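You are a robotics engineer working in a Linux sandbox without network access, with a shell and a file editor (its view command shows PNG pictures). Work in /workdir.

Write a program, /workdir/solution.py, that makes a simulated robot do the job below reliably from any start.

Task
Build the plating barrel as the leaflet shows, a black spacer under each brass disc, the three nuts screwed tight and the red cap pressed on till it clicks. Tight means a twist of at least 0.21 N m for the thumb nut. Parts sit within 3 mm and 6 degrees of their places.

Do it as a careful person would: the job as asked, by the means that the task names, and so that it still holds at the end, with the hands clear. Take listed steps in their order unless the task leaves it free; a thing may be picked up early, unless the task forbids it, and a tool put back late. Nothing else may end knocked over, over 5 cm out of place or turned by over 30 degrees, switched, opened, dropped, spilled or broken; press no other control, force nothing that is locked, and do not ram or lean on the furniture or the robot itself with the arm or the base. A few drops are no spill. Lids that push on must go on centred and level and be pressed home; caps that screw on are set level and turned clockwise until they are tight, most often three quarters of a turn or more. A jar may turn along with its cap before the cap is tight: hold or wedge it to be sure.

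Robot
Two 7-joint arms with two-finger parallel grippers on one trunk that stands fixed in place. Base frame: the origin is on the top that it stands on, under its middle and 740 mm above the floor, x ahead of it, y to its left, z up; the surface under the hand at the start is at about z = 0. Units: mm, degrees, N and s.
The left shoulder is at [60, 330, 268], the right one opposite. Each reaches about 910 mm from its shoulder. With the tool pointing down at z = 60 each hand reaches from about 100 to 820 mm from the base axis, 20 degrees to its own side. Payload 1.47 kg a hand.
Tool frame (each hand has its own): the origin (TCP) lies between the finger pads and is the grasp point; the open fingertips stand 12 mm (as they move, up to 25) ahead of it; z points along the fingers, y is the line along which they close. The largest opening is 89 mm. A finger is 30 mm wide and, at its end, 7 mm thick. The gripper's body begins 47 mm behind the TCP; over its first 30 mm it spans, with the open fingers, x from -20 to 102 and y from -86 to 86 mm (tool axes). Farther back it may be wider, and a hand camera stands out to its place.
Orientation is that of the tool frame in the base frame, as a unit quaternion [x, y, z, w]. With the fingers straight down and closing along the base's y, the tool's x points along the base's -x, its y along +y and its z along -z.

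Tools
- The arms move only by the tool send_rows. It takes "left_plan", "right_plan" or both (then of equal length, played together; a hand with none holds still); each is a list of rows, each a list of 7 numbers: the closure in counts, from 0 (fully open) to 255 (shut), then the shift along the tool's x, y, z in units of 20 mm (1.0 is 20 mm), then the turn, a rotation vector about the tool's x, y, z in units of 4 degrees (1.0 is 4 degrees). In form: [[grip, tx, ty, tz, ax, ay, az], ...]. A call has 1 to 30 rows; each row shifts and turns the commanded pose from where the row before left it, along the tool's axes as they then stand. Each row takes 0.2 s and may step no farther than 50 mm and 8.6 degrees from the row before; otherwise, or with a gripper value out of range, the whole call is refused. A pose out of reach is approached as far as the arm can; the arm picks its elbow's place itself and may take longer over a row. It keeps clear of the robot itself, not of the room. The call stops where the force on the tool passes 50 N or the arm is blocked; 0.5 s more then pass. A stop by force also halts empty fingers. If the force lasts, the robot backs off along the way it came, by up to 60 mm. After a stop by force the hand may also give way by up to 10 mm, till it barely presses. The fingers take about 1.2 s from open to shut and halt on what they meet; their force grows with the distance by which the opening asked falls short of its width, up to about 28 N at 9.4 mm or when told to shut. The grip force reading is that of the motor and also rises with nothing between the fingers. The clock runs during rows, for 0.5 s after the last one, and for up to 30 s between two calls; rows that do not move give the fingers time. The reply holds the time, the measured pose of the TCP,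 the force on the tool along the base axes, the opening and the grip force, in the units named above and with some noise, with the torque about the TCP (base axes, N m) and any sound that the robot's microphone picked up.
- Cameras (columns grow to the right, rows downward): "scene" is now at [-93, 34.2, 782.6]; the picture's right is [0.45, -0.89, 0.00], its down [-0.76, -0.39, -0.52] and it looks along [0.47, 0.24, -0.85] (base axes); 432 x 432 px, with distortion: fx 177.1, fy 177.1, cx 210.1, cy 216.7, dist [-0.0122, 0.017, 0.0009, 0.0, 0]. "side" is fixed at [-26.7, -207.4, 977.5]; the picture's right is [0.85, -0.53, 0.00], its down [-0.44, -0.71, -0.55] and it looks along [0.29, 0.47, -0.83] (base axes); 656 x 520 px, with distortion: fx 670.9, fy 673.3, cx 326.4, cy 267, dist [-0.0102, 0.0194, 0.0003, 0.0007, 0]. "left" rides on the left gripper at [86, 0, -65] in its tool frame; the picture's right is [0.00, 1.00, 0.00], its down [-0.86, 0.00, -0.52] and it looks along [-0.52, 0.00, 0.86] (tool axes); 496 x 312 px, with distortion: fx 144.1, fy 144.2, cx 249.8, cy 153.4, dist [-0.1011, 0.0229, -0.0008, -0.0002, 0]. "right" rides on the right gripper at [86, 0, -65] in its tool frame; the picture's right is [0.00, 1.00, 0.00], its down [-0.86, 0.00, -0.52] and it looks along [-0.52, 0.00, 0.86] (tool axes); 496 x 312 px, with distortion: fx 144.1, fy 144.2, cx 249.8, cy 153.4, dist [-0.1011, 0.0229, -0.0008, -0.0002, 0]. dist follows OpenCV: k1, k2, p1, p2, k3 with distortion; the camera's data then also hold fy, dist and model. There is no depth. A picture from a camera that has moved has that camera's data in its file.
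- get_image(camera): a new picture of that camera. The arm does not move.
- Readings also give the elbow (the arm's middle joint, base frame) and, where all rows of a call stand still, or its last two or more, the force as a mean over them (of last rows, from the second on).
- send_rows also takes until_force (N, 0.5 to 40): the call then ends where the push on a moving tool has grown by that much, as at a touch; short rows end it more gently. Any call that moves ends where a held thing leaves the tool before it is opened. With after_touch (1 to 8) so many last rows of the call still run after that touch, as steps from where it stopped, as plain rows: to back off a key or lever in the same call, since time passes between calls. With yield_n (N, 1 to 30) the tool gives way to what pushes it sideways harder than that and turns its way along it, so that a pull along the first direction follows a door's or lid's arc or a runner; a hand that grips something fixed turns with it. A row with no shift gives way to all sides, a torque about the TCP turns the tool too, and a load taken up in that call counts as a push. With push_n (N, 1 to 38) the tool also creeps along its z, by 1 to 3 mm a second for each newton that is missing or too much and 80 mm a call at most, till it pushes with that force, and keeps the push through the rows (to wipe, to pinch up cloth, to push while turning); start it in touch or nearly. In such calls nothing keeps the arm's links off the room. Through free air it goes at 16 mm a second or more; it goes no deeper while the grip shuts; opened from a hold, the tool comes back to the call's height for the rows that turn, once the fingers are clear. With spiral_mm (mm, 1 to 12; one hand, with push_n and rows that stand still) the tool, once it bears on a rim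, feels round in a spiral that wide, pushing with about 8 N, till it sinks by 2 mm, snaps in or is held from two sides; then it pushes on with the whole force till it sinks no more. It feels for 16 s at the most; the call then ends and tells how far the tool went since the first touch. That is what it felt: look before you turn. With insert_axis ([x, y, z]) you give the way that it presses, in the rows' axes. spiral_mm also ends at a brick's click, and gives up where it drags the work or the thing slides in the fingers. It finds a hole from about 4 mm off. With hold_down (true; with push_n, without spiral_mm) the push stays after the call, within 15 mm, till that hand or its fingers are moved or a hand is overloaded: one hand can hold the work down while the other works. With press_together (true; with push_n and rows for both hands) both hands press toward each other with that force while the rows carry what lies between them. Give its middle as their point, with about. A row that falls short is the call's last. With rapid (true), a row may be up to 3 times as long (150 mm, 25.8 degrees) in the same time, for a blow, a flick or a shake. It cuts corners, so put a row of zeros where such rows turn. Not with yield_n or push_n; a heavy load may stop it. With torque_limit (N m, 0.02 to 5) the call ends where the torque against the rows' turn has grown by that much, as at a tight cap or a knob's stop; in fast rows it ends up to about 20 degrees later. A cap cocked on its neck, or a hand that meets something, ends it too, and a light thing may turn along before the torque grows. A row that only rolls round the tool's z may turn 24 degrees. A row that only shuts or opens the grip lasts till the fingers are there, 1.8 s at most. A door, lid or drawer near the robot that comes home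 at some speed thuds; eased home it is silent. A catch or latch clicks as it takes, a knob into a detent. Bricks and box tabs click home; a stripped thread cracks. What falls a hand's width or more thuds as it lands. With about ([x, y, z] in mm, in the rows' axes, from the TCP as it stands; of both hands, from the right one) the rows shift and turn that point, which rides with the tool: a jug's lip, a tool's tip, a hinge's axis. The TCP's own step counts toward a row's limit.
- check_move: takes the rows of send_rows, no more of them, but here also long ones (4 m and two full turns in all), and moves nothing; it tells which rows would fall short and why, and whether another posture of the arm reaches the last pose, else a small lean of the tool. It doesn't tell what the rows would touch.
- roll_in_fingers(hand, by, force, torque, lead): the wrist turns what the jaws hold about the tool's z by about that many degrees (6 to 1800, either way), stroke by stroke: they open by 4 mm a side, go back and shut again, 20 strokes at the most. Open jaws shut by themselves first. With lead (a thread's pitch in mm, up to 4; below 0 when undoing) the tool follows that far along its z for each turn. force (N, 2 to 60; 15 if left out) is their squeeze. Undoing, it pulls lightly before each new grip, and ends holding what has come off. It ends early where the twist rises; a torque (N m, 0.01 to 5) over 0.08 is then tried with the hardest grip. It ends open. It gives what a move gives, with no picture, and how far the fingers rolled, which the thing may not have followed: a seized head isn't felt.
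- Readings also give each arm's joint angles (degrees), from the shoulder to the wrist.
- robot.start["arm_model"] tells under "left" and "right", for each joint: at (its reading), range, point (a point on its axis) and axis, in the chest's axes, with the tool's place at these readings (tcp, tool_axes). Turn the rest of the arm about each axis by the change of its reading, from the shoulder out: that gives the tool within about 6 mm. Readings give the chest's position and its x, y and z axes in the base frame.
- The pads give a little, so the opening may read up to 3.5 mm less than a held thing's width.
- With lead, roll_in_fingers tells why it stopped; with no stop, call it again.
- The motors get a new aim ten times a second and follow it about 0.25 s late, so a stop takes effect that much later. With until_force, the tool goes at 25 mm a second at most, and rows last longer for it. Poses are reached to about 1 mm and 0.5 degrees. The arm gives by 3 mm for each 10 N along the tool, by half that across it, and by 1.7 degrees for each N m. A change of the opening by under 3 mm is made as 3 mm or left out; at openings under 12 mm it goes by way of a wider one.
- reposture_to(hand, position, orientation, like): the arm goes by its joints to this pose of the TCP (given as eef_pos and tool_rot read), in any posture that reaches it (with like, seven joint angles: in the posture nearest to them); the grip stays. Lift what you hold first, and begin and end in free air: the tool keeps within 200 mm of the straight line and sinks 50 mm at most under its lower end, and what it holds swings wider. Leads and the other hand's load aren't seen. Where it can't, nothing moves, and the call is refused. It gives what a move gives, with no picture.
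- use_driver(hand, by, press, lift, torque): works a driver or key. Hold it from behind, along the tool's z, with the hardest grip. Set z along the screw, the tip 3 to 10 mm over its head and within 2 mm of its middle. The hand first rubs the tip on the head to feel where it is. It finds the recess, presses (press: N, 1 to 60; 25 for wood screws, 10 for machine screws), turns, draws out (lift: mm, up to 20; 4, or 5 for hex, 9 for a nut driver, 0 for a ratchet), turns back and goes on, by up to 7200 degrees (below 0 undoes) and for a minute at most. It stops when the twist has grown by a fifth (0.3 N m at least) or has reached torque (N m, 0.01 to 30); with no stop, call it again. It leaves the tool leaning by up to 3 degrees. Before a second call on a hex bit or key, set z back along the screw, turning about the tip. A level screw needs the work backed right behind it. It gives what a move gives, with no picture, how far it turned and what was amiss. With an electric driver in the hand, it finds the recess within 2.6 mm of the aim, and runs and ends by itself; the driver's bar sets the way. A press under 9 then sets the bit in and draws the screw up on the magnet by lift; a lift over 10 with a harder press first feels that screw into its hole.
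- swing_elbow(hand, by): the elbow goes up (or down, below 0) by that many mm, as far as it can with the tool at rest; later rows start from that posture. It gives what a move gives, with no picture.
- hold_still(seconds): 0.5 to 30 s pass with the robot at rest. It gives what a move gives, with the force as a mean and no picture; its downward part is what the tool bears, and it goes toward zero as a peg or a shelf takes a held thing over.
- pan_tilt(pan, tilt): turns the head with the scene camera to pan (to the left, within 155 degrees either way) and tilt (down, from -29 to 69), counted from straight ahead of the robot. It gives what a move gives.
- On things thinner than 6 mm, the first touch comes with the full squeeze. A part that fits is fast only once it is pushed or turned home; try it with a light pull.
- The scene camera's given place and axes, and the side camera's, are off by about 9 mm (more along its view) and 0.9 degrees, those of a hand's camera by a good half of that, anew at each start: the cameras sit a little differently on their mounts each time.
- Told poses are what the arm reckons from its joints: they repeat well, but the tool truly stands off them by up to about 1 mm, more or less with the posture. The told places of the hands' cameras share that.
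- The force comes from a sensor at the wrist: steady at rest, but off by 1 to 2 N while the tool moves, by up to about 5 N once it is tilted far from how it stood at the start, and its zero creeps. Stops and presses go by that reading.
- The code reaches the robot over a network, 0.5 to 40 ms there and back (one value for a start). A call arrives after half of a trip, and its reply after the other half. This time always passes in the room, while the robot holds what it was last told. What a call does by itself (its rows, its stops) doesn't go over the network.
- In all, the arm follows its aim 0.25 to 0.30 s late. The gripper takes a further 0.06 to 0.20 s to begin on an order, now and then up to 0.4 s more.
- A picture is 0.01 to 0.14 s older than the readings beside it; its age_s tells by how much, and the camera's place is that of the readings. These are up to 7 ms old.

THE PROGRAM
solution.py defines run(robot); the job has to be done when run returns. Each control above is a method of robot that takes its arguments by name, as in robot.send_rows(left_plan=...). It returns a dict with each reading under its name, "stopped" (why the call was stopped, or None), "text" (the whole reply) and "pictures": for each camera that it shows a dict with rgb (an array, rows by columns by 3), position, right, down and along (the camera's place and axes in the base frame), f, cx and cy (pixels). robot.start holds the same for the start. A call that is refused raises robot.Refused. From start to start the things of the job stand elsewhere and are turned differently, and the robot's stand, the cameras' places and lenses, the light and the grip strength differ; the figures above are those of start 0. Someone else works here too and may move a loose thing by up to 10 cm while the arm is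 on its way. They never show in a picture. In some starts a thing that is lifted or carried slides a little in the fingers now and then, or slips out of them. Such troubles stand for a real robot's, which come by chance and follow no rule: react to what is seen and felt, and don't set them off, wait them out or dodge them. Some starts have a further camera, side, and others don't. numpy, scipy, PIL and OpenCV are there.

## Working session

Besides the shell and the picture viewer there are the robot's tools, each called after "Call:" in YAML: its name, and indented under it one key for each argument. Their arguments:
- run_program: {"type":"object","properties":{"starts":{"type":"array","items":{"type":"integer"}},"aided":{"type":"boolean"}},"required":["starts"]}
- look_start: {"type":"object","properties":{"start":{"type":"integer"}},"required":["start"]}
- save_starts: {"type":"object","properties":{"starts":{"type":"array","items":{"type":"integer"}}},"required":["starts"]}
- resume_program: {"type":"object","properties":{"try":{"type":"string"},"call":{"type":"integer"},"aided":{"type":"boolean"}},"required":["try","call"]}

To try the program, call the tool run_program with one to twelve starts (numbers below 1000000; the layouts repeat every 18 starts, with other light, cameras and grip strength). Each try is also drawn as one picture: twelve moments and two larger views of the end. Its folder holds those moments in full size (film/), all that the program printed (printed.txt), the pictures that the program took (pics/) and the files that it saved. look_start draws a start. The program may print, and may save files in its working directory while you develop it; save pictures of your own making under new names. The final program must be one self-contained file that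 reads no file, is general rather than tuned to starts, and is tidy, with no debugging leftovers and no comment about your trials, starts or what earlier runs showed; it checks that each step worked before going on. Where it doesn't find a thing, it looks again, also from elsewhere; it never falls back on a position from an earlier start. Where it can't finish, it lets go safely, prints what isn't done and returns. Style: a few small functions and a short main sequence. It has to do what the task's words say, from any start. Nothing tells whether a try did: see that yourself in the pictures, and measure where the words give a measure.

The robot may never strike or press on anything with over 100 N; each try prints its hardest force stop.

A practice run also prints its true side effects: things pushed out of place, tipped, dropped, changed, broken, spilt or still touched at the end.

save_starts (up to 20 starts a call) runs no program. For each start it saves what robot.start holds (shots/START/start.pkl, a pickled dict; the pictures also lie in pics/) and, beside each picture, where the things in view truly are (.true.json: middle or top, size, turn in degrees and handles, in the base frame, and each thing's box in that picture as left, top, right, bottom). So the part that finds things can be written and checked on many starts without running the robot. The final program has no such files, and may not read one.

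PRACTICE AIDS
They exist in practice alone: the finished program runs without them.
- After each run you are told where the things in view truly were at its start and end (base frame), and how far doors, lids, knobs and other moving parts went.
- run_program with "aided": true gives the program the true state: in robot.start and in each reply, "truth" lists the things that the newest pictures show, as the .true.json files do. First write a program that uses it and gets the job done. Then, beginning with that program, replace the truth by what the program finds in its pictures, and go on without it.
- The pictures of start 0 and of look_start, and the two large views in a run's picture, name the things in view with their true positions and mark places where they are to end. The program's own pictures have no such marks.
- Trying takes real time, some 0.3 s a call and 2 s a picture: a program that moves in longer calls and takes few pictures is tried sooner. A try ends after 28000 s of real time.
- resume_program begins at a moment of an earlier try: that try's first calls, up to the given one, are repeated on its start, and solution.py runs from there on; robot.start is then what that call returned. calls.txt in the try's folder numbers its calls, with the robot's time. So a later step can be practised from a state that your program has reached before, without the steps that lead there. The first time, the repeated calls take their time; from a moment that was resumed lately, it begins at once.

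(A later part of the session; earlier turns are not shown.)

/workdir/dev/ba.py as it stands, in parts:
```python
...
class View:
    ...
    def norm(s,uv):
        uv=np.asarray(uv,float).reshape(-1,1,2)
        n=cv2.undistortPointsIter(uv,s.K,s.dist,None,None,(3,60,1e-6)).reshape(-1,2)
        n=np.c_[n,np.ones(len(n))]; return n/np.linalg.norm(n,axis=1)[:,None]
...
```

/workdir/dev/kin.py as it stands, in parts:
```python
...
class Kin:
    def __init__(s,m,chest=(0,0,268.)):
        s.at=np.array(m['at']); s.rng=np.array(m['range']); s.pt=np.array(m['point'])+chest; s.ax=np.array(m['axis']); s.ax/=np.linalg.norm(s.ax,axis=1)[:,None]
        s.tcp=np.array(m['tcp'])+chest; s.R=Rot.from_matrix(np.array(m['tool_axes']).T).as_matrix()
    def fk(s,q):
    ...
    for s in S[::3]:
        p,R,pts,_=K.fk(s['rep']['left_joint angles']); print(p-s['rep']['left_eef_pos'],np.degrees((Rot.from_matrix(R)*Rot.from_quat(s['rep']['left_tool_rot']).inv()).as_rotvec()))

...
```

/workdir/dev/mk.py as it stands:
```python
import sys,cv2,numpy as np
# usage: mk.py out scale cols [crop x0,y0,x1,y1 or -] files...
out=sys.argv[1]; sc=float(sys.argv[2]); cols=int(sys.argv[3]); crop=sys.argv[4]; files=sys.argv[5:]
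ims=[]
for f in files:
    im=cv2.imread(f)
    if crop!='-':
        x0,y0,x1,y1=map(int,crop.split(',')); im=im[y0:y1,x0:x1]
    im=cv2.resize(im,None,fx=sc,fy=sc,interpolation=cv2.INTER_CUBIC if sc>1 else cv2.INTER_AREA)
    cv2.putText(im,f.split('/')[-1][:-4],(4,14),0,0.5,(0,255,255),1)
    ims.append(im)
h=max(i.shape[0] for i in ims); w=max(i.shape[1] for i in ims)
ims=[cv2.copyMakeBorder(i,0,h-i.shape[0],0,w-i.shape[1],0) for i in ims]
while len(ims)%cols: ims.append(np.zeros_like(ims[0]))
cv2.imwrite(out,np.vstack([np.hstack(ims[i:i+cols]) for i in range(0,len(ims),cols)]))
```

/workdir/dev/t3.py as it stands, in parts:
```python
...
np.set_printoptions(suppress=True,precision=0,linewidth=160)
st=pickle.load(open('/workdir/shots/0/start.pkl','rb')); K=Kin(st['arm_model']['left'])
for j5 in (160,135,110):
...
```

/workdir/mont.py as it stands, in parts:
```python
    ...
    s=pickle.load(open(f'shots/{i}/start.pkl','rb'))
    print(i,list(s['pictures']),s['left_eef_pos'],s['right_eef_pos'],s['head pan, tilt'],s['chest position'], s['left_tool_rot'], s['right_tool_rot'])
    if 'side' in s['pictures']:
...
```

```bash
cd /workdir/dev; cat > mot.py <<'E'
import numpy as np, time
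from scipy.spatial.transform import Rotation as Rot
from scipy.optimize import least_squares
np.set_printoptions(suppress=True,precision=1,linewidth=170)
def wrap(a): return (a+180)%360-180
def unit(d): return np.array([np.cos(np.radians(d)),np.sin(np.radians(d)),0.])
def bearing(v): return np.degrees(np.arctan2(v[1],v[0]))
def upright(h): return np.array([unit(h),unit(h-90),[0,0,-1.]]).T
def counts(mm): return float(np.clip((88.8-mm)/.35,0,255)) if mm>0 else 255.
class Hand:
    def __init__(s,robot,side):
        s.robot,s.side,s.grip=robot,side,0.
        m=robot.start['arm_model'][side]; chest=np.array(robot.start['chest position'])
        s.at=np.array(m['at']); s.limits=np.array(m['range']); s.points=np.array(m['point'])+chest
        s.axes=np.array(m['axis']); s.tcp=np.array(m['tcp'])+chest; s.tool=np.array(m['tool_axes']).T
        s.shoulder=s.points[0]; s.sense=np.sign(s.axes[0,2]); s.note(robot.start)
    def note(s,rep):
        g=lambda k:np.array(rep[f'{s.side}_{k}'],float)
        s.pos,s.rot,s.joints,s.opening,s.force=g('eef_pos'),Rot.from_quat(g('tool_rot')).as_matrix(),g('joint angles'),float(g('opening')),g('contact_force')
        s.heading=bearing(s.rot[:,0]); s.rep=rep; return rep
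    def forward(s,q):
        R,t=np.eye(3),np.zeros(3)
        for p,Rj in zip(s.points,Rot.from_rotvec(s.axes*(q-s.at)[:,None],degrees=True).as_matrix()):
            t,R=t+R@(p-Rj@p),R@Rj
        return R@s.tcp+t,R@s.tool
    def posture(s,pos,flip):
        d=pos-s.shoulder; r=np.hypot(*d[:2]); reach=r+(76 if flip else -76)
        dist=np.hypot(reach,d[2]+247)
        if not 136<dist<640: return None
        lean=90-np.degrees(np.arctan2(d[2]+247,reach)+np.arccos((297.7**2+dist**2-351.2**2)/(2*297.7*dist)))-10.2
        bend=180-np.degrees(np.arccos((297.7**2+351.2**2-dist**2)/(2*297.7*351.2)))+22.9
        seed=np.array([s.sense*bearing(d),lean,0,bend,168*flip,(180-bend-lean)*(-1 if flip else 1)])
        def miss(q):
            p,R=s.forward(np.r_[q,0]); return np.r_[p-pos,300*R[:2,2],.002*q[2],.02*(q[4]-seed[4])]
        lo,hi=s.limits[:6,0]+2,s.limits[:6,1]-2
        o=least_squares(miss,np.clip(seed,lo+.1,hi-.1),bounds=(lo,hi),max_nfev=25,xtol=1e-4)
        return o.x if np.linalg.norm(o.fun[:5])<1 else None
    def wrist(s,q,heading): return wrap(-s.sense*(heading-bearing(s.forward(np.r_[q,0])[1][:,0])))
    def jump(s,pos,heading,flip=0):
        pos=np.array(pos,float); q=s.posture(pos,flip)
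        if q is None: print('no ik',pos,flip); return False
        q=np.r_[q,np.clip(s.wrist(q,heading),-174,174)]; t0=s.rep['time']
        try: s.note(s.robot.reposture_to(hand=s.side,position=pos.tolist(),orientation=Rot.from_matrix(upright(heading)).as_quat().tolist(),like=q.tolist()))
        except s.robot.Refused as e: print('refused',pos,heading,flip,q,e); return False
        if s.rep['stopped'] or abs(s.joints-q).max()>10: print('jump',s.rep['stopped'],q,s.joints)
        return True
    def rows(s,pos,R,step=45):
        rv=Rot.from_matrix(s.rot.T@R).as_rotvec(degrees=True); d=np.array(pos)-s.pos
        n=int(max(1,np.ceil(np.linalg.norm(d)/step),np.ceil(np.linalg.norm(rv)/8)))
        return [[s.grip,*((s.rot@Rot.from_rotvec(rv*i/n,degrees=True).as_matrix()).T@d/n/20).tolist(),*(rv/n/4).tolist()] for i in range(n)]
    def send(s,rows,**k): return s.note(s.robot.send_rows(**{s.side+'_plan':rows},**k))
    def line(s,pos,heading=None,step=45,R=None,**k):
        return s.send(s.rows(pos,upright(s.heading if heading is None else heading) if R is None else R,step),**k)
    def check(s,pos,heading=None):
        return s.robot.check_move(**{s.side+'_plan':s.rows(pos,upright(s.heading if heading is None else heading),20)})['text']
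    def open(s,mm):
        s.grip=counts(mm); return s.send([[s.grip,0,0,0,0,0,0]])
    def still(s,n=1,**k): return s.send([[s.grip,0,0,0,0,0,0]]*n,**k)
    def shot(s): return s.robot.get_image(camera=s.side)['pictures'][s.side]
    def say(s,tag=''):
        r=s.rep; ex={k:v for k,v in r.items() if not k.startswith(('left','right','chest','head','text','time','pict','truth','stopped'))}
        print(f"{tag:10s} t={r['time']} {s.pos} h={s.heading:.1f} F={s.force} T={r[s.side+'_torque']} op={s.opening} gf={r[s.side+'_finger_force']} st={r['stopped']} {ex or ''}")
E
cat > ../solution.py <<'E'
import sys; sys.path.insert(0,'/workdir/dev')
from mot import *
def run(robot):
    L=Hand(robot,'left'); R=Hand(robot,'right')
    R.jump([350,-450,300],-90); R.say(); print(R.joints)
    L.open(25)
    L.jump([340,380,260],90); L.say(); print(L.joints)
    for flip in (1,-1):
        print('flip',flip)
        L.jump([340,380,260],107,flip); L.say(); print(L.joints)
        robot.get_image(camera='side')
        for h in (107,-73):
            if L.jump([176,397,200],h,flip):
                L.say(); print(L.joints, L.check([176,397,105]))
                L.line([176,397,130]); L.say(); print(L.joints); robot.get_image(camera='side')
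                L.line([176,397,250]); L.say(); print(L.joints)
        L.jump([280,330,240],0,flip)
        for h in (0,45,90,135,180,-135,-90,-45):
            if L.jump([159,245,200],h,flip): L.say(); print(h,L.joints, L.check([159,245,25])[:200])
        L.jump([340,380,260],107,flip); L.say()
        L.jump([340,380,260],107,0); L.say()
E
```

```text
(no output)
```

Call:
run_program:
  starts: [10]

```text
start 10: the program ran to its end; ended at 65 s after 41 calls; force stops 0; side effects: none; picture: runs/006_start10/film.png
truly, at the start (base frame, mm): barrel gear wheel middle [308.0, 235.0, 65.0], turned -92.0 degrees; punched panel middle [176.0, 397.0, 53.0], turned -73.0 degrees; punched panel middle [208.0, 407.0, 53.0], turned -73.0 degrees; punched panel middle [241.0, 417.0, 53.0], turned -73.0 degrees; punched panel middle [273.0, 427.0, 53.0], turned -73.0 degrees; punched panel middle [306.0, 437.0, 53.0], turned -73.0 degrees; punched panel middle [338.0, 447.0, 53.0], turned -73.0 degrees; contact rod middle [367.0, 74.0, 74.0], turned -90.0 degrees; spacer middle [472.0, -37.0, 8.0], turned -173.0 degrees; contact disc middle [159.0, 245.0, 4.0], turned 26.0 degrees; spacer middle [142.0, 172.0, 8.0], turned -39.0 degrees; contact disc middle [174.0, 119.0, 4.0], turned -30.0 degrees; spacer middle [324.0, -187.0, 8.0], turned 122.0 degrees; contact disc middle [437.0, 59.0, 4.0], turned 94.0 degrees; end plate middle [416.0, 629.0, 12.0], turned -86.0 degrees; bearing bush middle [439.0, 153.0, 11.0], turned -72.0 degrees
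truly, at the end (base frame, mm): barrel gear wheel middle [308.0, 235.0, 65.0], turned -92.0 degrees; punched panel middle [176.0, 397.0, 53.0], turned -73.0 degrees; punched panel middle [208.0, 407.0, 53.0], turned -73.0 degrees; punched panel middle [241.0, 417.0, 53.0], turned -73.0 degrees; punched panel middle [273.0, 427.0, 53.0], turned -73.0 degrees; punched panel middle [306.0, 437.0, 53.0], turned -73.0 degrees; punched panel middle [338.0, 447.0, 53.0], turned -73.0 degrees; contact rod middle [367.0, 74.0, 74.0], turned -90.0 degrees; spacer middle [472.0, -37.0, 8.0], turned -173.0 degrees; contact disc middle [159.0, 245.0, 4.0], turned 26.0 degrees; spacer middle [142.0, 172.0, 8.0], turned -39.0 degrees; contact disc middle [174.0, 119.0, 4.0], turned -30.0 degrees; spacer middle [324.0, -187.0, 8.0], turned 122.0 degrees; contact disc middle [437.0, 59.0, 4.0], turned 94.0 degrees; end plate middle [416.0, 629.0, 12.0], turned -86.0 degrees; bearing bush middle [439.0, 153.0, 11.0], turned -72.0 degrees
1 [  71.6  -39.9  -16.7  154.6  168.2  -64.6 -161.3] it found no way there; nothing moved
           t=33.2 [339.7 380.2 260.1] h=106.8 F=[-0.2  0.2  0.2] T=[-0.03, -0.04, 0.0] op=25.6 gf=0.1 st=None 
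           t=38.0 [339.8 380.  260.2] h=107.0 F=[0.  0.  0.6] T=[0.01, -0.01, 0.0] op=25.6 gf=0.1 st=None 
flip -1
           t=43.3 [340.2 380.2 260.1] h=107.2 F=[-0.1  0.   0. ] T=[0.0, -0.01, 0.0] op=25.6 gf=0.0 st=None 
[ -66.3  -12.    48.1  120.  -170.2  -68.4  -95.2]
           t=44.7 [175.9 396.7 199.9] h=107.0 F=[ 0.  -0.1  0.5] T=[0.02, 0.0, 0.01] op=25.6 gf=0.1 st=None 
[ -64.8  -39.9   19.1  154.2 -166.7  -64.8 -128.7] left hand would fall short: row 5 (row 5: the arm would meet the robot's body; short by 19.0 mm and 0.0 degrees; no clear posture reaches the last pose from here; it does with the tool turned by [-4.0, 14.0, 0.0] degrees about the base axes)
           t=45.7 [175.7 396.9 130.1] h=107.0 F=[-0.2  0.1 -0.1] T=[-0.03, -0.04, 0.01] op=25.6 gf=0.1 st=None 
[ -65.4  -32.9   22.7  162.  -164.1  -50.  -129.5]
           t=46.9 [176.  396.8 250.2] h=107.0 F=[-0.2  0.3 -0.1] T=[-0.04, -0.02, 0.0] op=25.6 gf=0.0 st=None 
[ -63.1  -41.9   16.1  147.2 -168.7  -73.4 -127.1]
refused [176. 397. 200.] -73 -1 [ -60.9  -39.    17.   154.  -168.2  -64.2   54.3] it found no way there; nothing moved
refused [159. 245. 200.] 0 -1 [   9.6  -39.9   16.7  154.6 -168.2  -64.6 -162.5] it found no way there; nothing moved
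refused [159. 245. 200.] 45 -1 [   9.6  -39.9   16.7  154.6 -168.2  -64.6 -117.5] it found no way there; nothing moved
refused [159. 245. 200.] 90 -1 [   9.6  -39.9   16.7  154.6 -168.2  -64.6  -72.5] it found no way there; nothing moved
refused [159. 245. 200.] 135 -1 [   9.6  -39.9   16.7  154.6 -168.2  -64.6  -27.5] it found no way there; nothing moved
refused [159. 245. 200.] 180 -1 [   9.6  -39.9   16.7  154.6 -168.2  -64.6   17.5] it found no way there; nothing moved
refused [159. 245. 200.] -135 -1 [   9.6  -39.9   16.7  154.6 -168.2  -64.6   62.5] it found no way there; nothing moved
refused [159. 245. 200.] -90 -1 [   9.6  -39.9   16.7  154.6 -168.2  -64.6  107.5] it found no way there; nothing moved
refused [159. 245. 200.] -45 -1 [   9.6  -39.9   16.7  154.6 -168.2  -64.6  152.5] it found no way there; nothing moved
           t=59.2 [340.1 379.8 259.8] h=107.0 F=[-0.3  0.   0.1] T=[0.01, -0.04, 0.01] op=25.6 gf=0.1 st=None 
           t=64.8 [340.4 379.7 260.2] h=107.0 F=[ 0.3 -0.1  0.4] T=[0.03, 0.04, 0.0] op=25.6 gf=0.0 st=None
```

```bash
cd /workdir; head -24 runs/006_start10/printed.txt | cut -c1-330; python3 dev/mk.py view/a.png 1.2 2 - $(ls runs/006_start10/pics/*_side.png | tail -4)
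```

```text
           t=4.9 [ 350.2 -449.7  300. ] h=-90.0 F=[ 0.   0.  -0.1] T=[-0.01, 0.01, 0.0] op=88.8 gf=0.1 st=None 
[-23.  -32.5   0.6 134.7   0.1  77.8  67.4]
           t=11.6 [340.3 380.3 260.3] h=90.1 F=[-0.2  0.2  0.1] T=[-0.02, -0.03, 0.0] op=25.6 gf=0.1 st=None 
[-11.4 -38.8   1.  145.2   0.7  73.4  79.2]
flip 1
           t=16.3 [340.1 380.2 260. ] h=106.9 F=[0.  0.6 0. ] T=[-0.07, 0.01, 0.0] op=25.6 gf=0.1 st=None 
[ 51.1 -13.7 -51.8 120.3 168.4 -68.6 -68.7]
refused [176. 397. 200.] 107 1 [  0.8 -39.  -17.  154.  168.2 -64.2 -80.4] it found no way there; nothing moved
refused [176. 397. 200.] -73 1 [  0.8 -39.  -17.  154.  168.2 -64.2  99.6] it found no way there; nothing moved
           t=20.6 [159.  245.2 200.2] h=-0.2 F=[-0.1  0.   0.1] T=[0.01, -0.01, -0.01] op=25.6 gf=0.1 st=None 
0 [  72.8  -40.1  -17.3  154.6  167.7  -64.8 -115.4] every row is in reach
refused [159. 245. 200.] 45 1 [ 71.6 -39.9 -16.7 154.6 168.2 -64.6 -71.3] it found no way there; nothing moved
           t=23.1 [158.6 245.2 199.7] h=90.1 F=[ 0.1  0.  -0.2] T=[0.0, 0.01, 0.0] op=25.6 gf=0.1 st=None 
90 [ 71.  -39.6 -16.6 154.5 168.5 -64.6 -26.7] every row is in reach
refused [159. 245. 200.] 135 1 [ 71.6 -39.9 -16.7 154.6 168.2 -64.6  18.7] it found no way there; nothing moved
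           t=25.6 [158.9 245.1 200.1] h=180.0 F=[ 0.1 -0.2  0. ] T=[0.03, 0.01, -0.01] op=25.6 gf=0.1 st=None 
180 [ 69.1 -39.4 -15.5 154.4 169.2 -64.4  61.8] every row is in reach
refused [159. 245. 200.] -135 1 [ 71.6 -39.9 -16.7 154.6 168.2 -64.6 108.7] it found no way there; nothing moved
           t=28.2 [158.9 245.2 199.6] h=-90.0 F=[-0.2  0.  -0.1] T=[0.01, -0.02, 0.0] op=25.6 gf=0.0 st=None 
-90 [ 66.9 -39.  -14.3 154.5 170.1 -64.1 150. ] every row is in reach
refused [159. 245. 200.] -45 1 [  71.6  -39.9  -16.7  154.6  168.2  -64.6 -161.3] it found no way there; nothing moved
           t=33.2 [339.7 380.2 260.1] h=106.8 F=[-0.2  0.2  0.2] T=[-0.03, -0.04, 0.0] op=25.6 gf=0.1 st=None 
           t=38.0 [339.8 380.  260.2] h=107.0 F=[0.  0.  0.6] T=[0.01, -0.01, 0.0] op=25.6 gf=0.1 st=None 
flip -1
```

View /workdir/view/a.png

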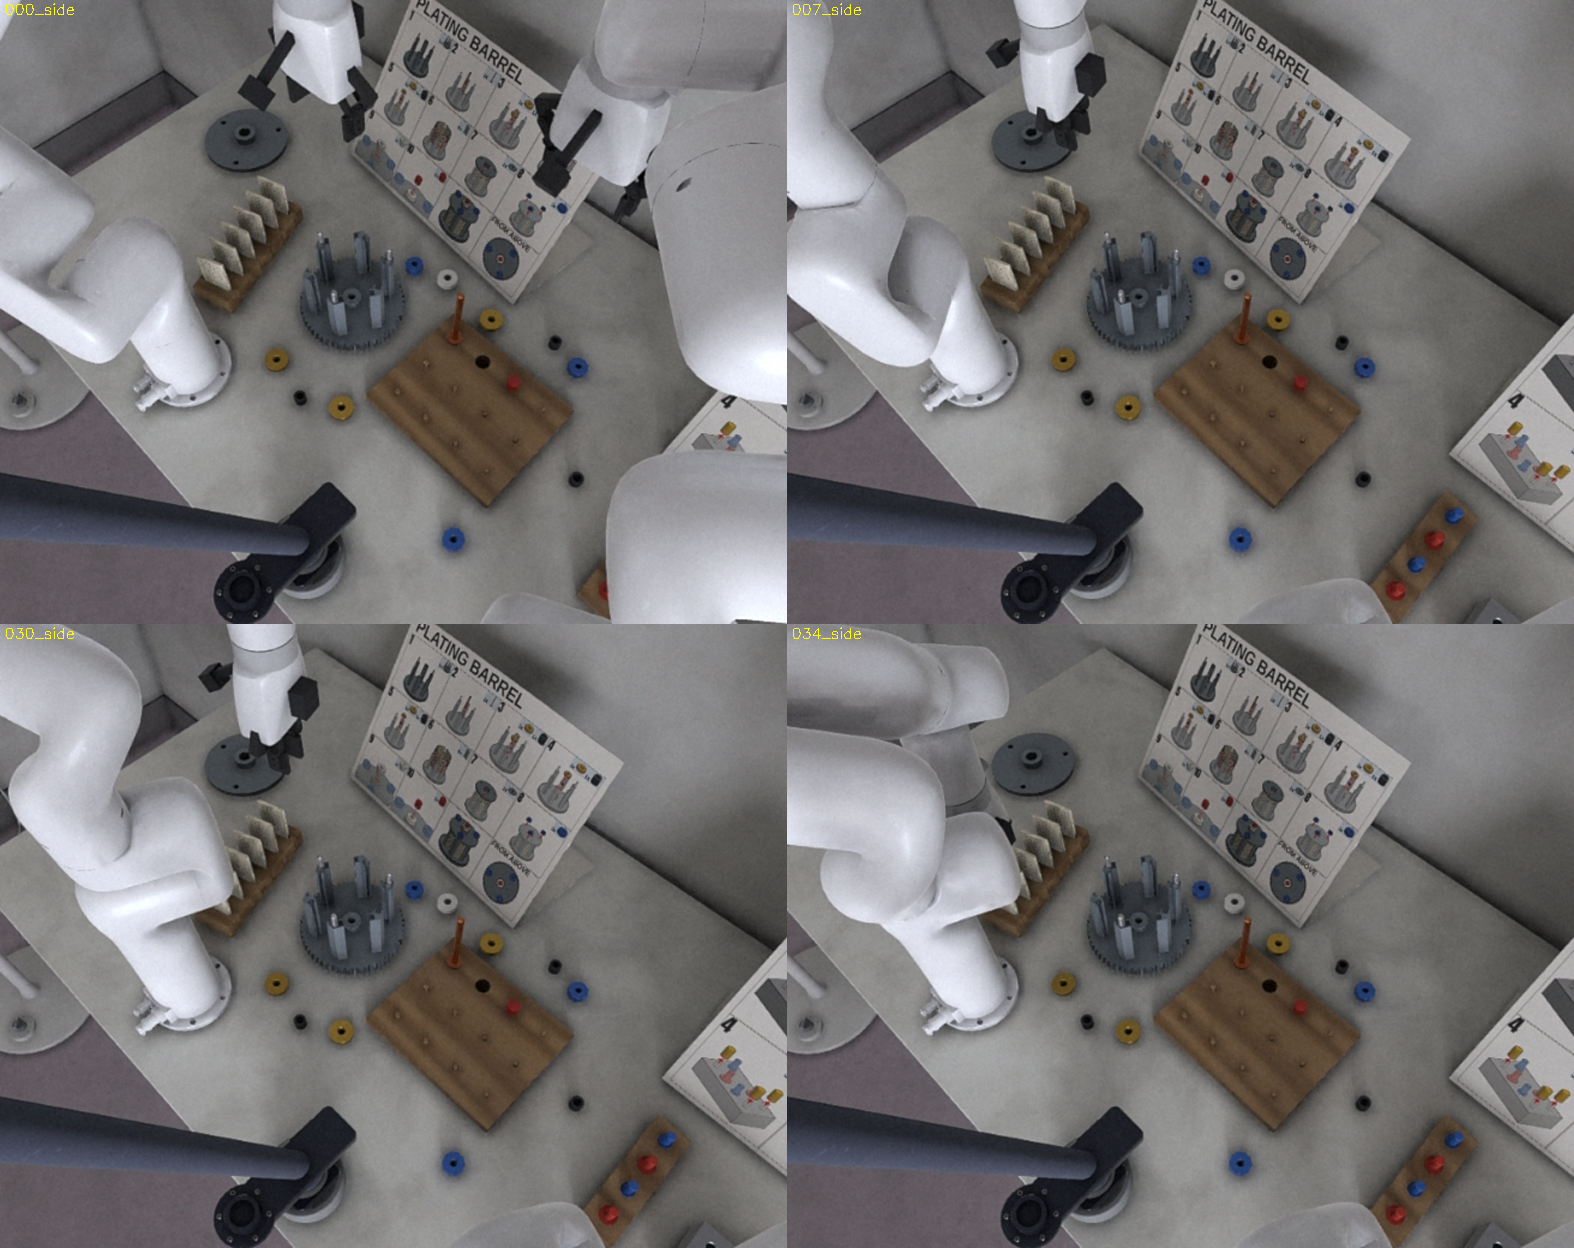

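```bash
cd /workdir; cat > solution.py <<'E'
import sys,re; sys.path.insert(0,'/workdir/dev')
from mot import *
def run(robot):
    L=Hand(robot,'left'); R=Hand(robot,'right')
    R.jump([350,-450,300],-90)
    az=45; S=np.array([60,330,0.])
    def probe(z,h):
        p0=S+200*unit(az)+[0,0,z]; Rh=upright(h)
        d=L.rot.T@(p0-L.pos); rows=[[L.grip,*(d/20).tolist(),0,0,0]]
        st=(L.rot.T@(-4*unit(az))/20).tolist(); rows+=[[L.grip,*st,0,0,0]]*29
        t=robot.check_move(left_plan=rows)['text']; m=re.search(r'\(row (\d+): ([^;]*); short by ([\d.]+)',t)
        return f"{200-4*(int(m[1])-1)+float(m[3]):.0f}{'B' if 'body' in m[2] else 'J'}" if m else 'ok'
    for flip in (0,1,-1):
        L.jump([340,380,260],120,flip)
        for rel in (90,77,103,45,20,135,180,-135,-90,-77,-103,-45):
            if not L.jump(S+200*unit(az)+[0,0,200],az+rel,flip): continue
            for op in ((14,50) if abs(rel)==90 else (14,)):
                if abs(L.opening-op)>3: L.open(op)
                print(flip,rel,op,L.joints,[probe(z,az+rel) for z in (25,105,120,160,200,250)])
        L.jump([340,380,260],120,flip)
E
```

```text
(no output)
```

Call:
run_program:
  starts: [13]

```text
start 13: the program ran to its end; ended at 120 s after 308 calls; force stops 0; side effects: none; picture: runs/007_start13/film.png
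truly, at the start (base frame, mm): barrel gear wheel middle [211.0, -166.0, 65.0], turned 89.0 degrees; punched panel middle [136.0, 39.0, 53.0], turned -110.0 degrees; punched panel middle [168.0, 27.0, 53.0], turned -110.0 degrees; punched panel middle [200.0, 16.0, 53.0], turned -110.0 degrees; punched panel middle [232.0, 4.0, 53.0], turned -110.0 degrees; punched panel middle [264.0, -8.0, 53.0], turned -110.0 degrees; punched panel middle [296.0, -19.0, 53.0], turned -110.0 degrees; contact rod middle [360.0, -334.0, 74.0], turned -92.0 degrees; spacer middle [407.0, -62.0, 8.0], turned 72.0 degrees; contact disc middle [145.0, -489.0, 4.0], turned 87.0 degrees; spacer middle [361.0, -119.0, 8.0], turned 10.0 degrees; contact disc middle [433.0, -330.0, 4.0], turned -6.0 degrees; spacer middle [396.0, -176.0, 8.0], turned 130.0 degrees; contact disc middle [363.0, -243.0, 4.0], turned 14.0 degrees; end plate middle [465.0, 174.0, 12.0], turned -179.0 degrees; bearing bush middle [427.0, -113.0, 11.0], turned 113.0 degrees
truly, at the end (base frame, mm): barrel gear wheel middle [211.0, -166.0, 65.0], turned 89.0 degrees; punched panel middle [136.0, 39.0, 53.0], turned -110.0 degrees; punched panel middle [168.0, 27.0, 53.0], turned -110.0 degrees; punched panel middle [200.0, 16.0, 53.0], turned -110.0 degrees; punched panel middle [232.0, 4.0, 53.0], turned -110.0 degrees; punched panel middle [264.0, -8.0, 53.0], turned -110.0 degrees; punched panel middle [296.0, -19.0, 53.0], turned -110.0 degrees; contact rod middle [360.0, -334.0, 74.0], turned -92.0 degrees; spacer middle [407.0, -62.0, 8.0], turned 72.0 degrees; contact disc middle [145.0, -489.0, 4.0], turned 87.0 degrees; spacer middle [361.0, -119.0, 8.0], turned 10.0 degrees; contact disc middle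 [433.0, -330.0, 4.0], turned -6.0 degrees; spacer middle [396.0, -176.0, 8.0], turned 130.0 degrees; contact disc middle [363.0, -243.0, 4.0], turned 14.0 degrees; end plate middle [465.0, 174.0, 12.0], turned -179.0 degrees; bearing bush middle [427.0, -113.0, 11.0], turned 113.0 degrees
'114B', '112B', '120B', '120B', '104B']
1 20 14 [  -6.8  -25.2  -27.3  143.4  166.7  -59.9 -140.3] ['131B', '120B', '127B', '135B', '132B', '96B']
1 135 14 [ -9.5 -24.4 -25.7 143.2 167.9 -59.7 -26.8] ['130B', '120B', '118B', '120B', '120B', '112B']
1 180 14 [-10.2 -24.2 -25.3 143.1 168.2 -59.6  17.5] ['180B', '172B', '168B', '176B', '184B', '148B']
1 -135 14 [-11.1 -24.1 -24.8 143.1 168.6 -59.5  62. ] ['134B', '119B', '119B', '124B', '124B', '112B']
1 -90 14 [-12.7 -23.7 -23.7 143.  169.2 -59.4 106.2] ['139B', '132B', '132B', '128B', '132B', '132B']
1 -90 50 [-12.7 -23.7 -23.7 143.  169.2 -59.4 106.2] ['153B', '146B', '142B', '132B', '144B', '142B']
1 -77 14 [-11.9 -23.9 -24.2 143.1 169.  -59.4 119.4] ['139B', '132B', '132B', '128B', '128B', '130B']
1 -103 14 [-10.8 -24.2 -24.9 143.1 168.5 -59.6  94. ] ['136B', '131B', '130B', '124B', '131B', '132B']
1 -45 14 [-12.4 -23.8 -23.9 143.1 169.1 -59.4 150.9] ['123B', '115B', '114B', '120B', '120B', '104B']
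-1 90 14 [ -75.7  -23.3   22.1  143.  -169.7  -59.2 -105.8] ['178B', '132B', '132B', '127B', '120B', '119B']
-1 90 50 [ -75.7  -23.4   22.3  142.9 -169.6  -59.4 -105.3] ['177B', '147B', '143B', '139B', '136B', '128B']
-1 77 14 [ -75.7  -23.4   22.3  142.9 -169.7  -59.4 -118.4] ['176B', '131B', '131B', '127B', '119B', '115B']
-1 103 14 [ -79.6  -24.3   24.9  143.2 -168.2  -59.5  -94.7] ['179B', '132B', '132B', '128B', '123B', '124B']
-1 45 14 [ -81.2  -24.4   26.2  143.1 -167.7  -59.8 -153.3] ['176B', '119B', '116B', '123B', '120B', '98B']
-1 20 14 [ -75.6  -23.3   22.4  143.  -169.8  -59.3 -175.3] ['219J', '126B', '126B', '128B', '127B', '89B']
-1 135 14 [ -77.1  -23.9   23.3  143.2 -169.2  -59.3  -61.1] ['179B', '120B', '123B', '128B', '124B', '115B']
-1 180 14 [ -77.7  -24.    24.   143.2 -169.   -59.3  -16.2] ['219J', '176B', '175B', '171B', '175B', '132B']
-1 -135 14 [ -78.2  -24.    24.3  143.1 -168.9  -59.5   28.7] ['219J', '119B', '119B', '156B', '152B', '116B']
-1 -90 14 [ -79.9  -24.3   25.6  143.1 -168.2  -59.6   72.6] ['176B', '132B', '132B', '131B', '124B', '118B']
-1 -90 50 [ -79.9  -24.3   25.6  143.1 -168.2  -59.6   72.5] ['176B', '146B', '142B', '136B', '136B', '128B']
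-1 -77 14 [ -79.7  -24.    25.5  143.  -168.4  -59.6   85.7] ['180B', '136B', '134B', '131B', '124B', '124B']
-1 -103 14 [ -78.6  -24.    24.7  143.  -168.8  -59.6   60.2] ['176B', '131B', '131B', '131B', '124B', '120B']
-1 -45 14 [ -80.   -24.2   25.6  143.  -168.2  -59.7  117.6] ['176B', '115B', '116B', '116B', '116B', '116B']
```

```bash
cd /workdir; ls; ls dev runs; cat dev/mot.py; cat truth.py
```

```text
dev
mont.py
pics
runs
shots
solution.py
start0
truth.py
view
dev:
__pycache__
ba.py
base0.py
geo.py
kin.py
mk.py
mot.py
t1.py
t2.py
t3.py
x0left.npy

runs:
002_start0
003_start0
004_start0
005_start14
006_start10
007_start13
import numpy as np, time
from scipy.spatial.transform import Rotation as Rot
from scipy.optimize import least_squares
np.set_printoptions(suppress=True,precision=1,linewidth=170)
def wrap(a): return (a+180)%360-180
def unit(d): return np.array([np.cos(np.radians(d)),np.sin(np.radians(d)),0.])
def bearing(v): return np.degrees(np.arctan2(v[1],v[0]))
def upright(h): return np.array([unit(h),unit(h-90),[0,0,-1.]]).T
def counts(mm): return float(np.clip((88.8-mm)/.35,0,255)) if mm>0 else 255.
class Hand:
    def __init__(s,robot,side):
        s.robot,s.side,s.grip=robot,side,0.
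        m=robot.start['arm_model'][side]; chest=np.array(robot.start['chest position'])
        s.at=np.array(m['at']); s.limits=np.array(m['range']); s.points=np.array(m['point'])+chest
        s.axes=np.array(m['axis']); s.tcp=np.array(m['tcp'])+chest; s.tool=np.array(m['tool_axes']).T
        s.shoulder=s.points[0]; s.sense=np.sign(s.axes[0,2]); s.note(robot.start)
    def note(s,rep):
        g=lambda k:np.array(rep[f'{s.side}_{k}'],float)
        s.pos,s.rot,s.joints,s.opening,s.force=g('eef_pos'),Rot.from_quat(g('tool_rot')).as_matrix(),g('joint angles'),float(g('opening')),g('contact_force')
        s.heading=bearing(s.rot[:,0]); s.rep=rep; return rep
    def forward(s,q):
        R,t=np.eye(3),np.zeros(3)
        for p,Rj in zip(s.points,Rot.from_rotvec(s.axes*(q-s.at)[:,None],degrees=True).as_matrix()):
            t,R=t+R@(p-Rj@p),R@Rj
        return R@s.tcp+t,R@s.tool
    def posture(s,pos,flip):
        d=pos-s.shoulder; r=np.hypot(*d[:2]); reach=r+(76 if flip else -76)
        dist=np.hypot(reach,d[2]+247)
        if not 136<dist<640: return None
        lean=90-np.degrees(np.arctan2(d[2]+247,reach)+np.arccos((297.7**2+dist**2-351.2**2)/(2*297.7*dist)))-10.2
        bend=180-np.degrees(np.arccos((297.7**2+351.2**2-dist**2)/(2*297.7*351.2)))+22.9
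        seed=np.array([s.sense*bearing(d),lean,0,bend,168*flip,(180-bend-lean)*(-1 if flip else 1)])
        def miss(q):
            p,R=s.forward(np.r_[q,0]); return np.r_[p-pos,300*R[:2,2],.002*q[2],.02*(q[4]-seed[4])]
        lo,hi=s.limits[:6,0]+2,s.limits[:6,1]-2
        o=least_squares(miss,np.clip(seed,lo+.1,hi-.1),bounds=(lo,hi),max_nfev=25,xtol=1e-4)
        return o.x if np.linalg.norm(o.fun[:5])<1 else None
    def wrist(s,q,heading): return wrap(-s.sense*(heading-bearing(s.forward(np.r_[q,0])[1][:,0])))
    def jump(s,pos,heading,flip=0):
        pos=np.array(pos,float); q=s.posture(pos,flip)
        if q is None: print('no ik',pos,flip); return False
        q=np.r_[q,np.clip(s.wrist(q,heading),-174,174)]; t0=s.rep['time']
        try: s.note(s.robot.reposture_to(hand=s.side,position=pos.tolist(),orientation=Rot.from_matrix(upright(heading)).as_quat().tolist(),like=q.tolist()))
        except s.robot.Refused as e: print('refused',pos,heading,flip,q,e); return False
        if s.rep['stopped'] or abs(s.joints-q).max()>10: print('jump',s.rep['stopped'],q,s.joints)
        return True
    def rows(s,pos,R,step=45):
        rv=Rot.from_matrix(s.rot.T@R).as_rotvec(degrees=True); d=np.array(pos)-s.pos
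        n=int(max(1,np.ceil(np.linalg.norm(d)/step),np.ceil(np.linalg.norm(rv)/8)))
        return [[s.grip,*((s.rot@Rot.from_rotvec(rv*i/n,degrees=True).as_matrix()).T@d/n/20).tolist(),*(rv/n/4).tolist()] for i in range(n)]
    def send(s,rows,**k): return s.note(s.robot.send_rows(**{s.side+'_plan':rows},**k))
    def line(s,pos,heading=None,step=45,R=None,**k):
        return s.send(s.rows(pos,upright(s.heading if heading is None else heading) if R is None else R,step),**k)
    def check(s,pos,heading=None):
        return s.robot.check_move(**{s.side+'_plan':s.rows(pos,upright(s.heading if heading is None else heading),20)})['text']
    def open(s,mm):
        s.grip=counts(mm); return s.send([[s.grip,0,0,0,0,0,0]])
    def still(s,n=1,**k): return s.send([[s.grip,0,0,0,0,0,0]]*n,**k)
    def shot(s): return s.robot.get_image(camera=s.side)['pictures'][s.side]
    def say(s,tag=''):
        r=s.rep; ex={k:v for k,v in r.items() if not k.startswith(('left','right','chest','head','text','time','pict','truth','stopped'))}
        print(f"{tag:10s} t={r['time']} {s.pos} h={s.heading:.1f} F={s.force} T={r[s.side+'_torque']} op={s.opening} gf={r[s.side+'_finger_force']} st={r['stopped']} {ex or ''}")
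import json,glob
def truth(i):
    out={}
    for f in glob.glob(f'shots/{i}/pics/*.true.json'):
        for t in json.load(open(f))['things']:
            out[(t['name'],tuple(t['centre']))]=t
    return sorted(out.values(),key=lambda t:t['name'])
if __name__=='__main__':
    for i in range(18):
        T=truth(i)
        s=f'{i}: '
        last=None
        for t in T:
            if t['name']!=last: s+='\n   '+t['name'][-8:]+' '
            last=t['name']
            s+=f"{[int(x) for x in t['centre']]}"+(f"y{t['yaw']:.0f}" if t['name'] in('barrel gear wheel','end plate','contact rod','punched panel') else '')+' '
        print(s.replace('\n   ',' |').replace(', ',','))
```

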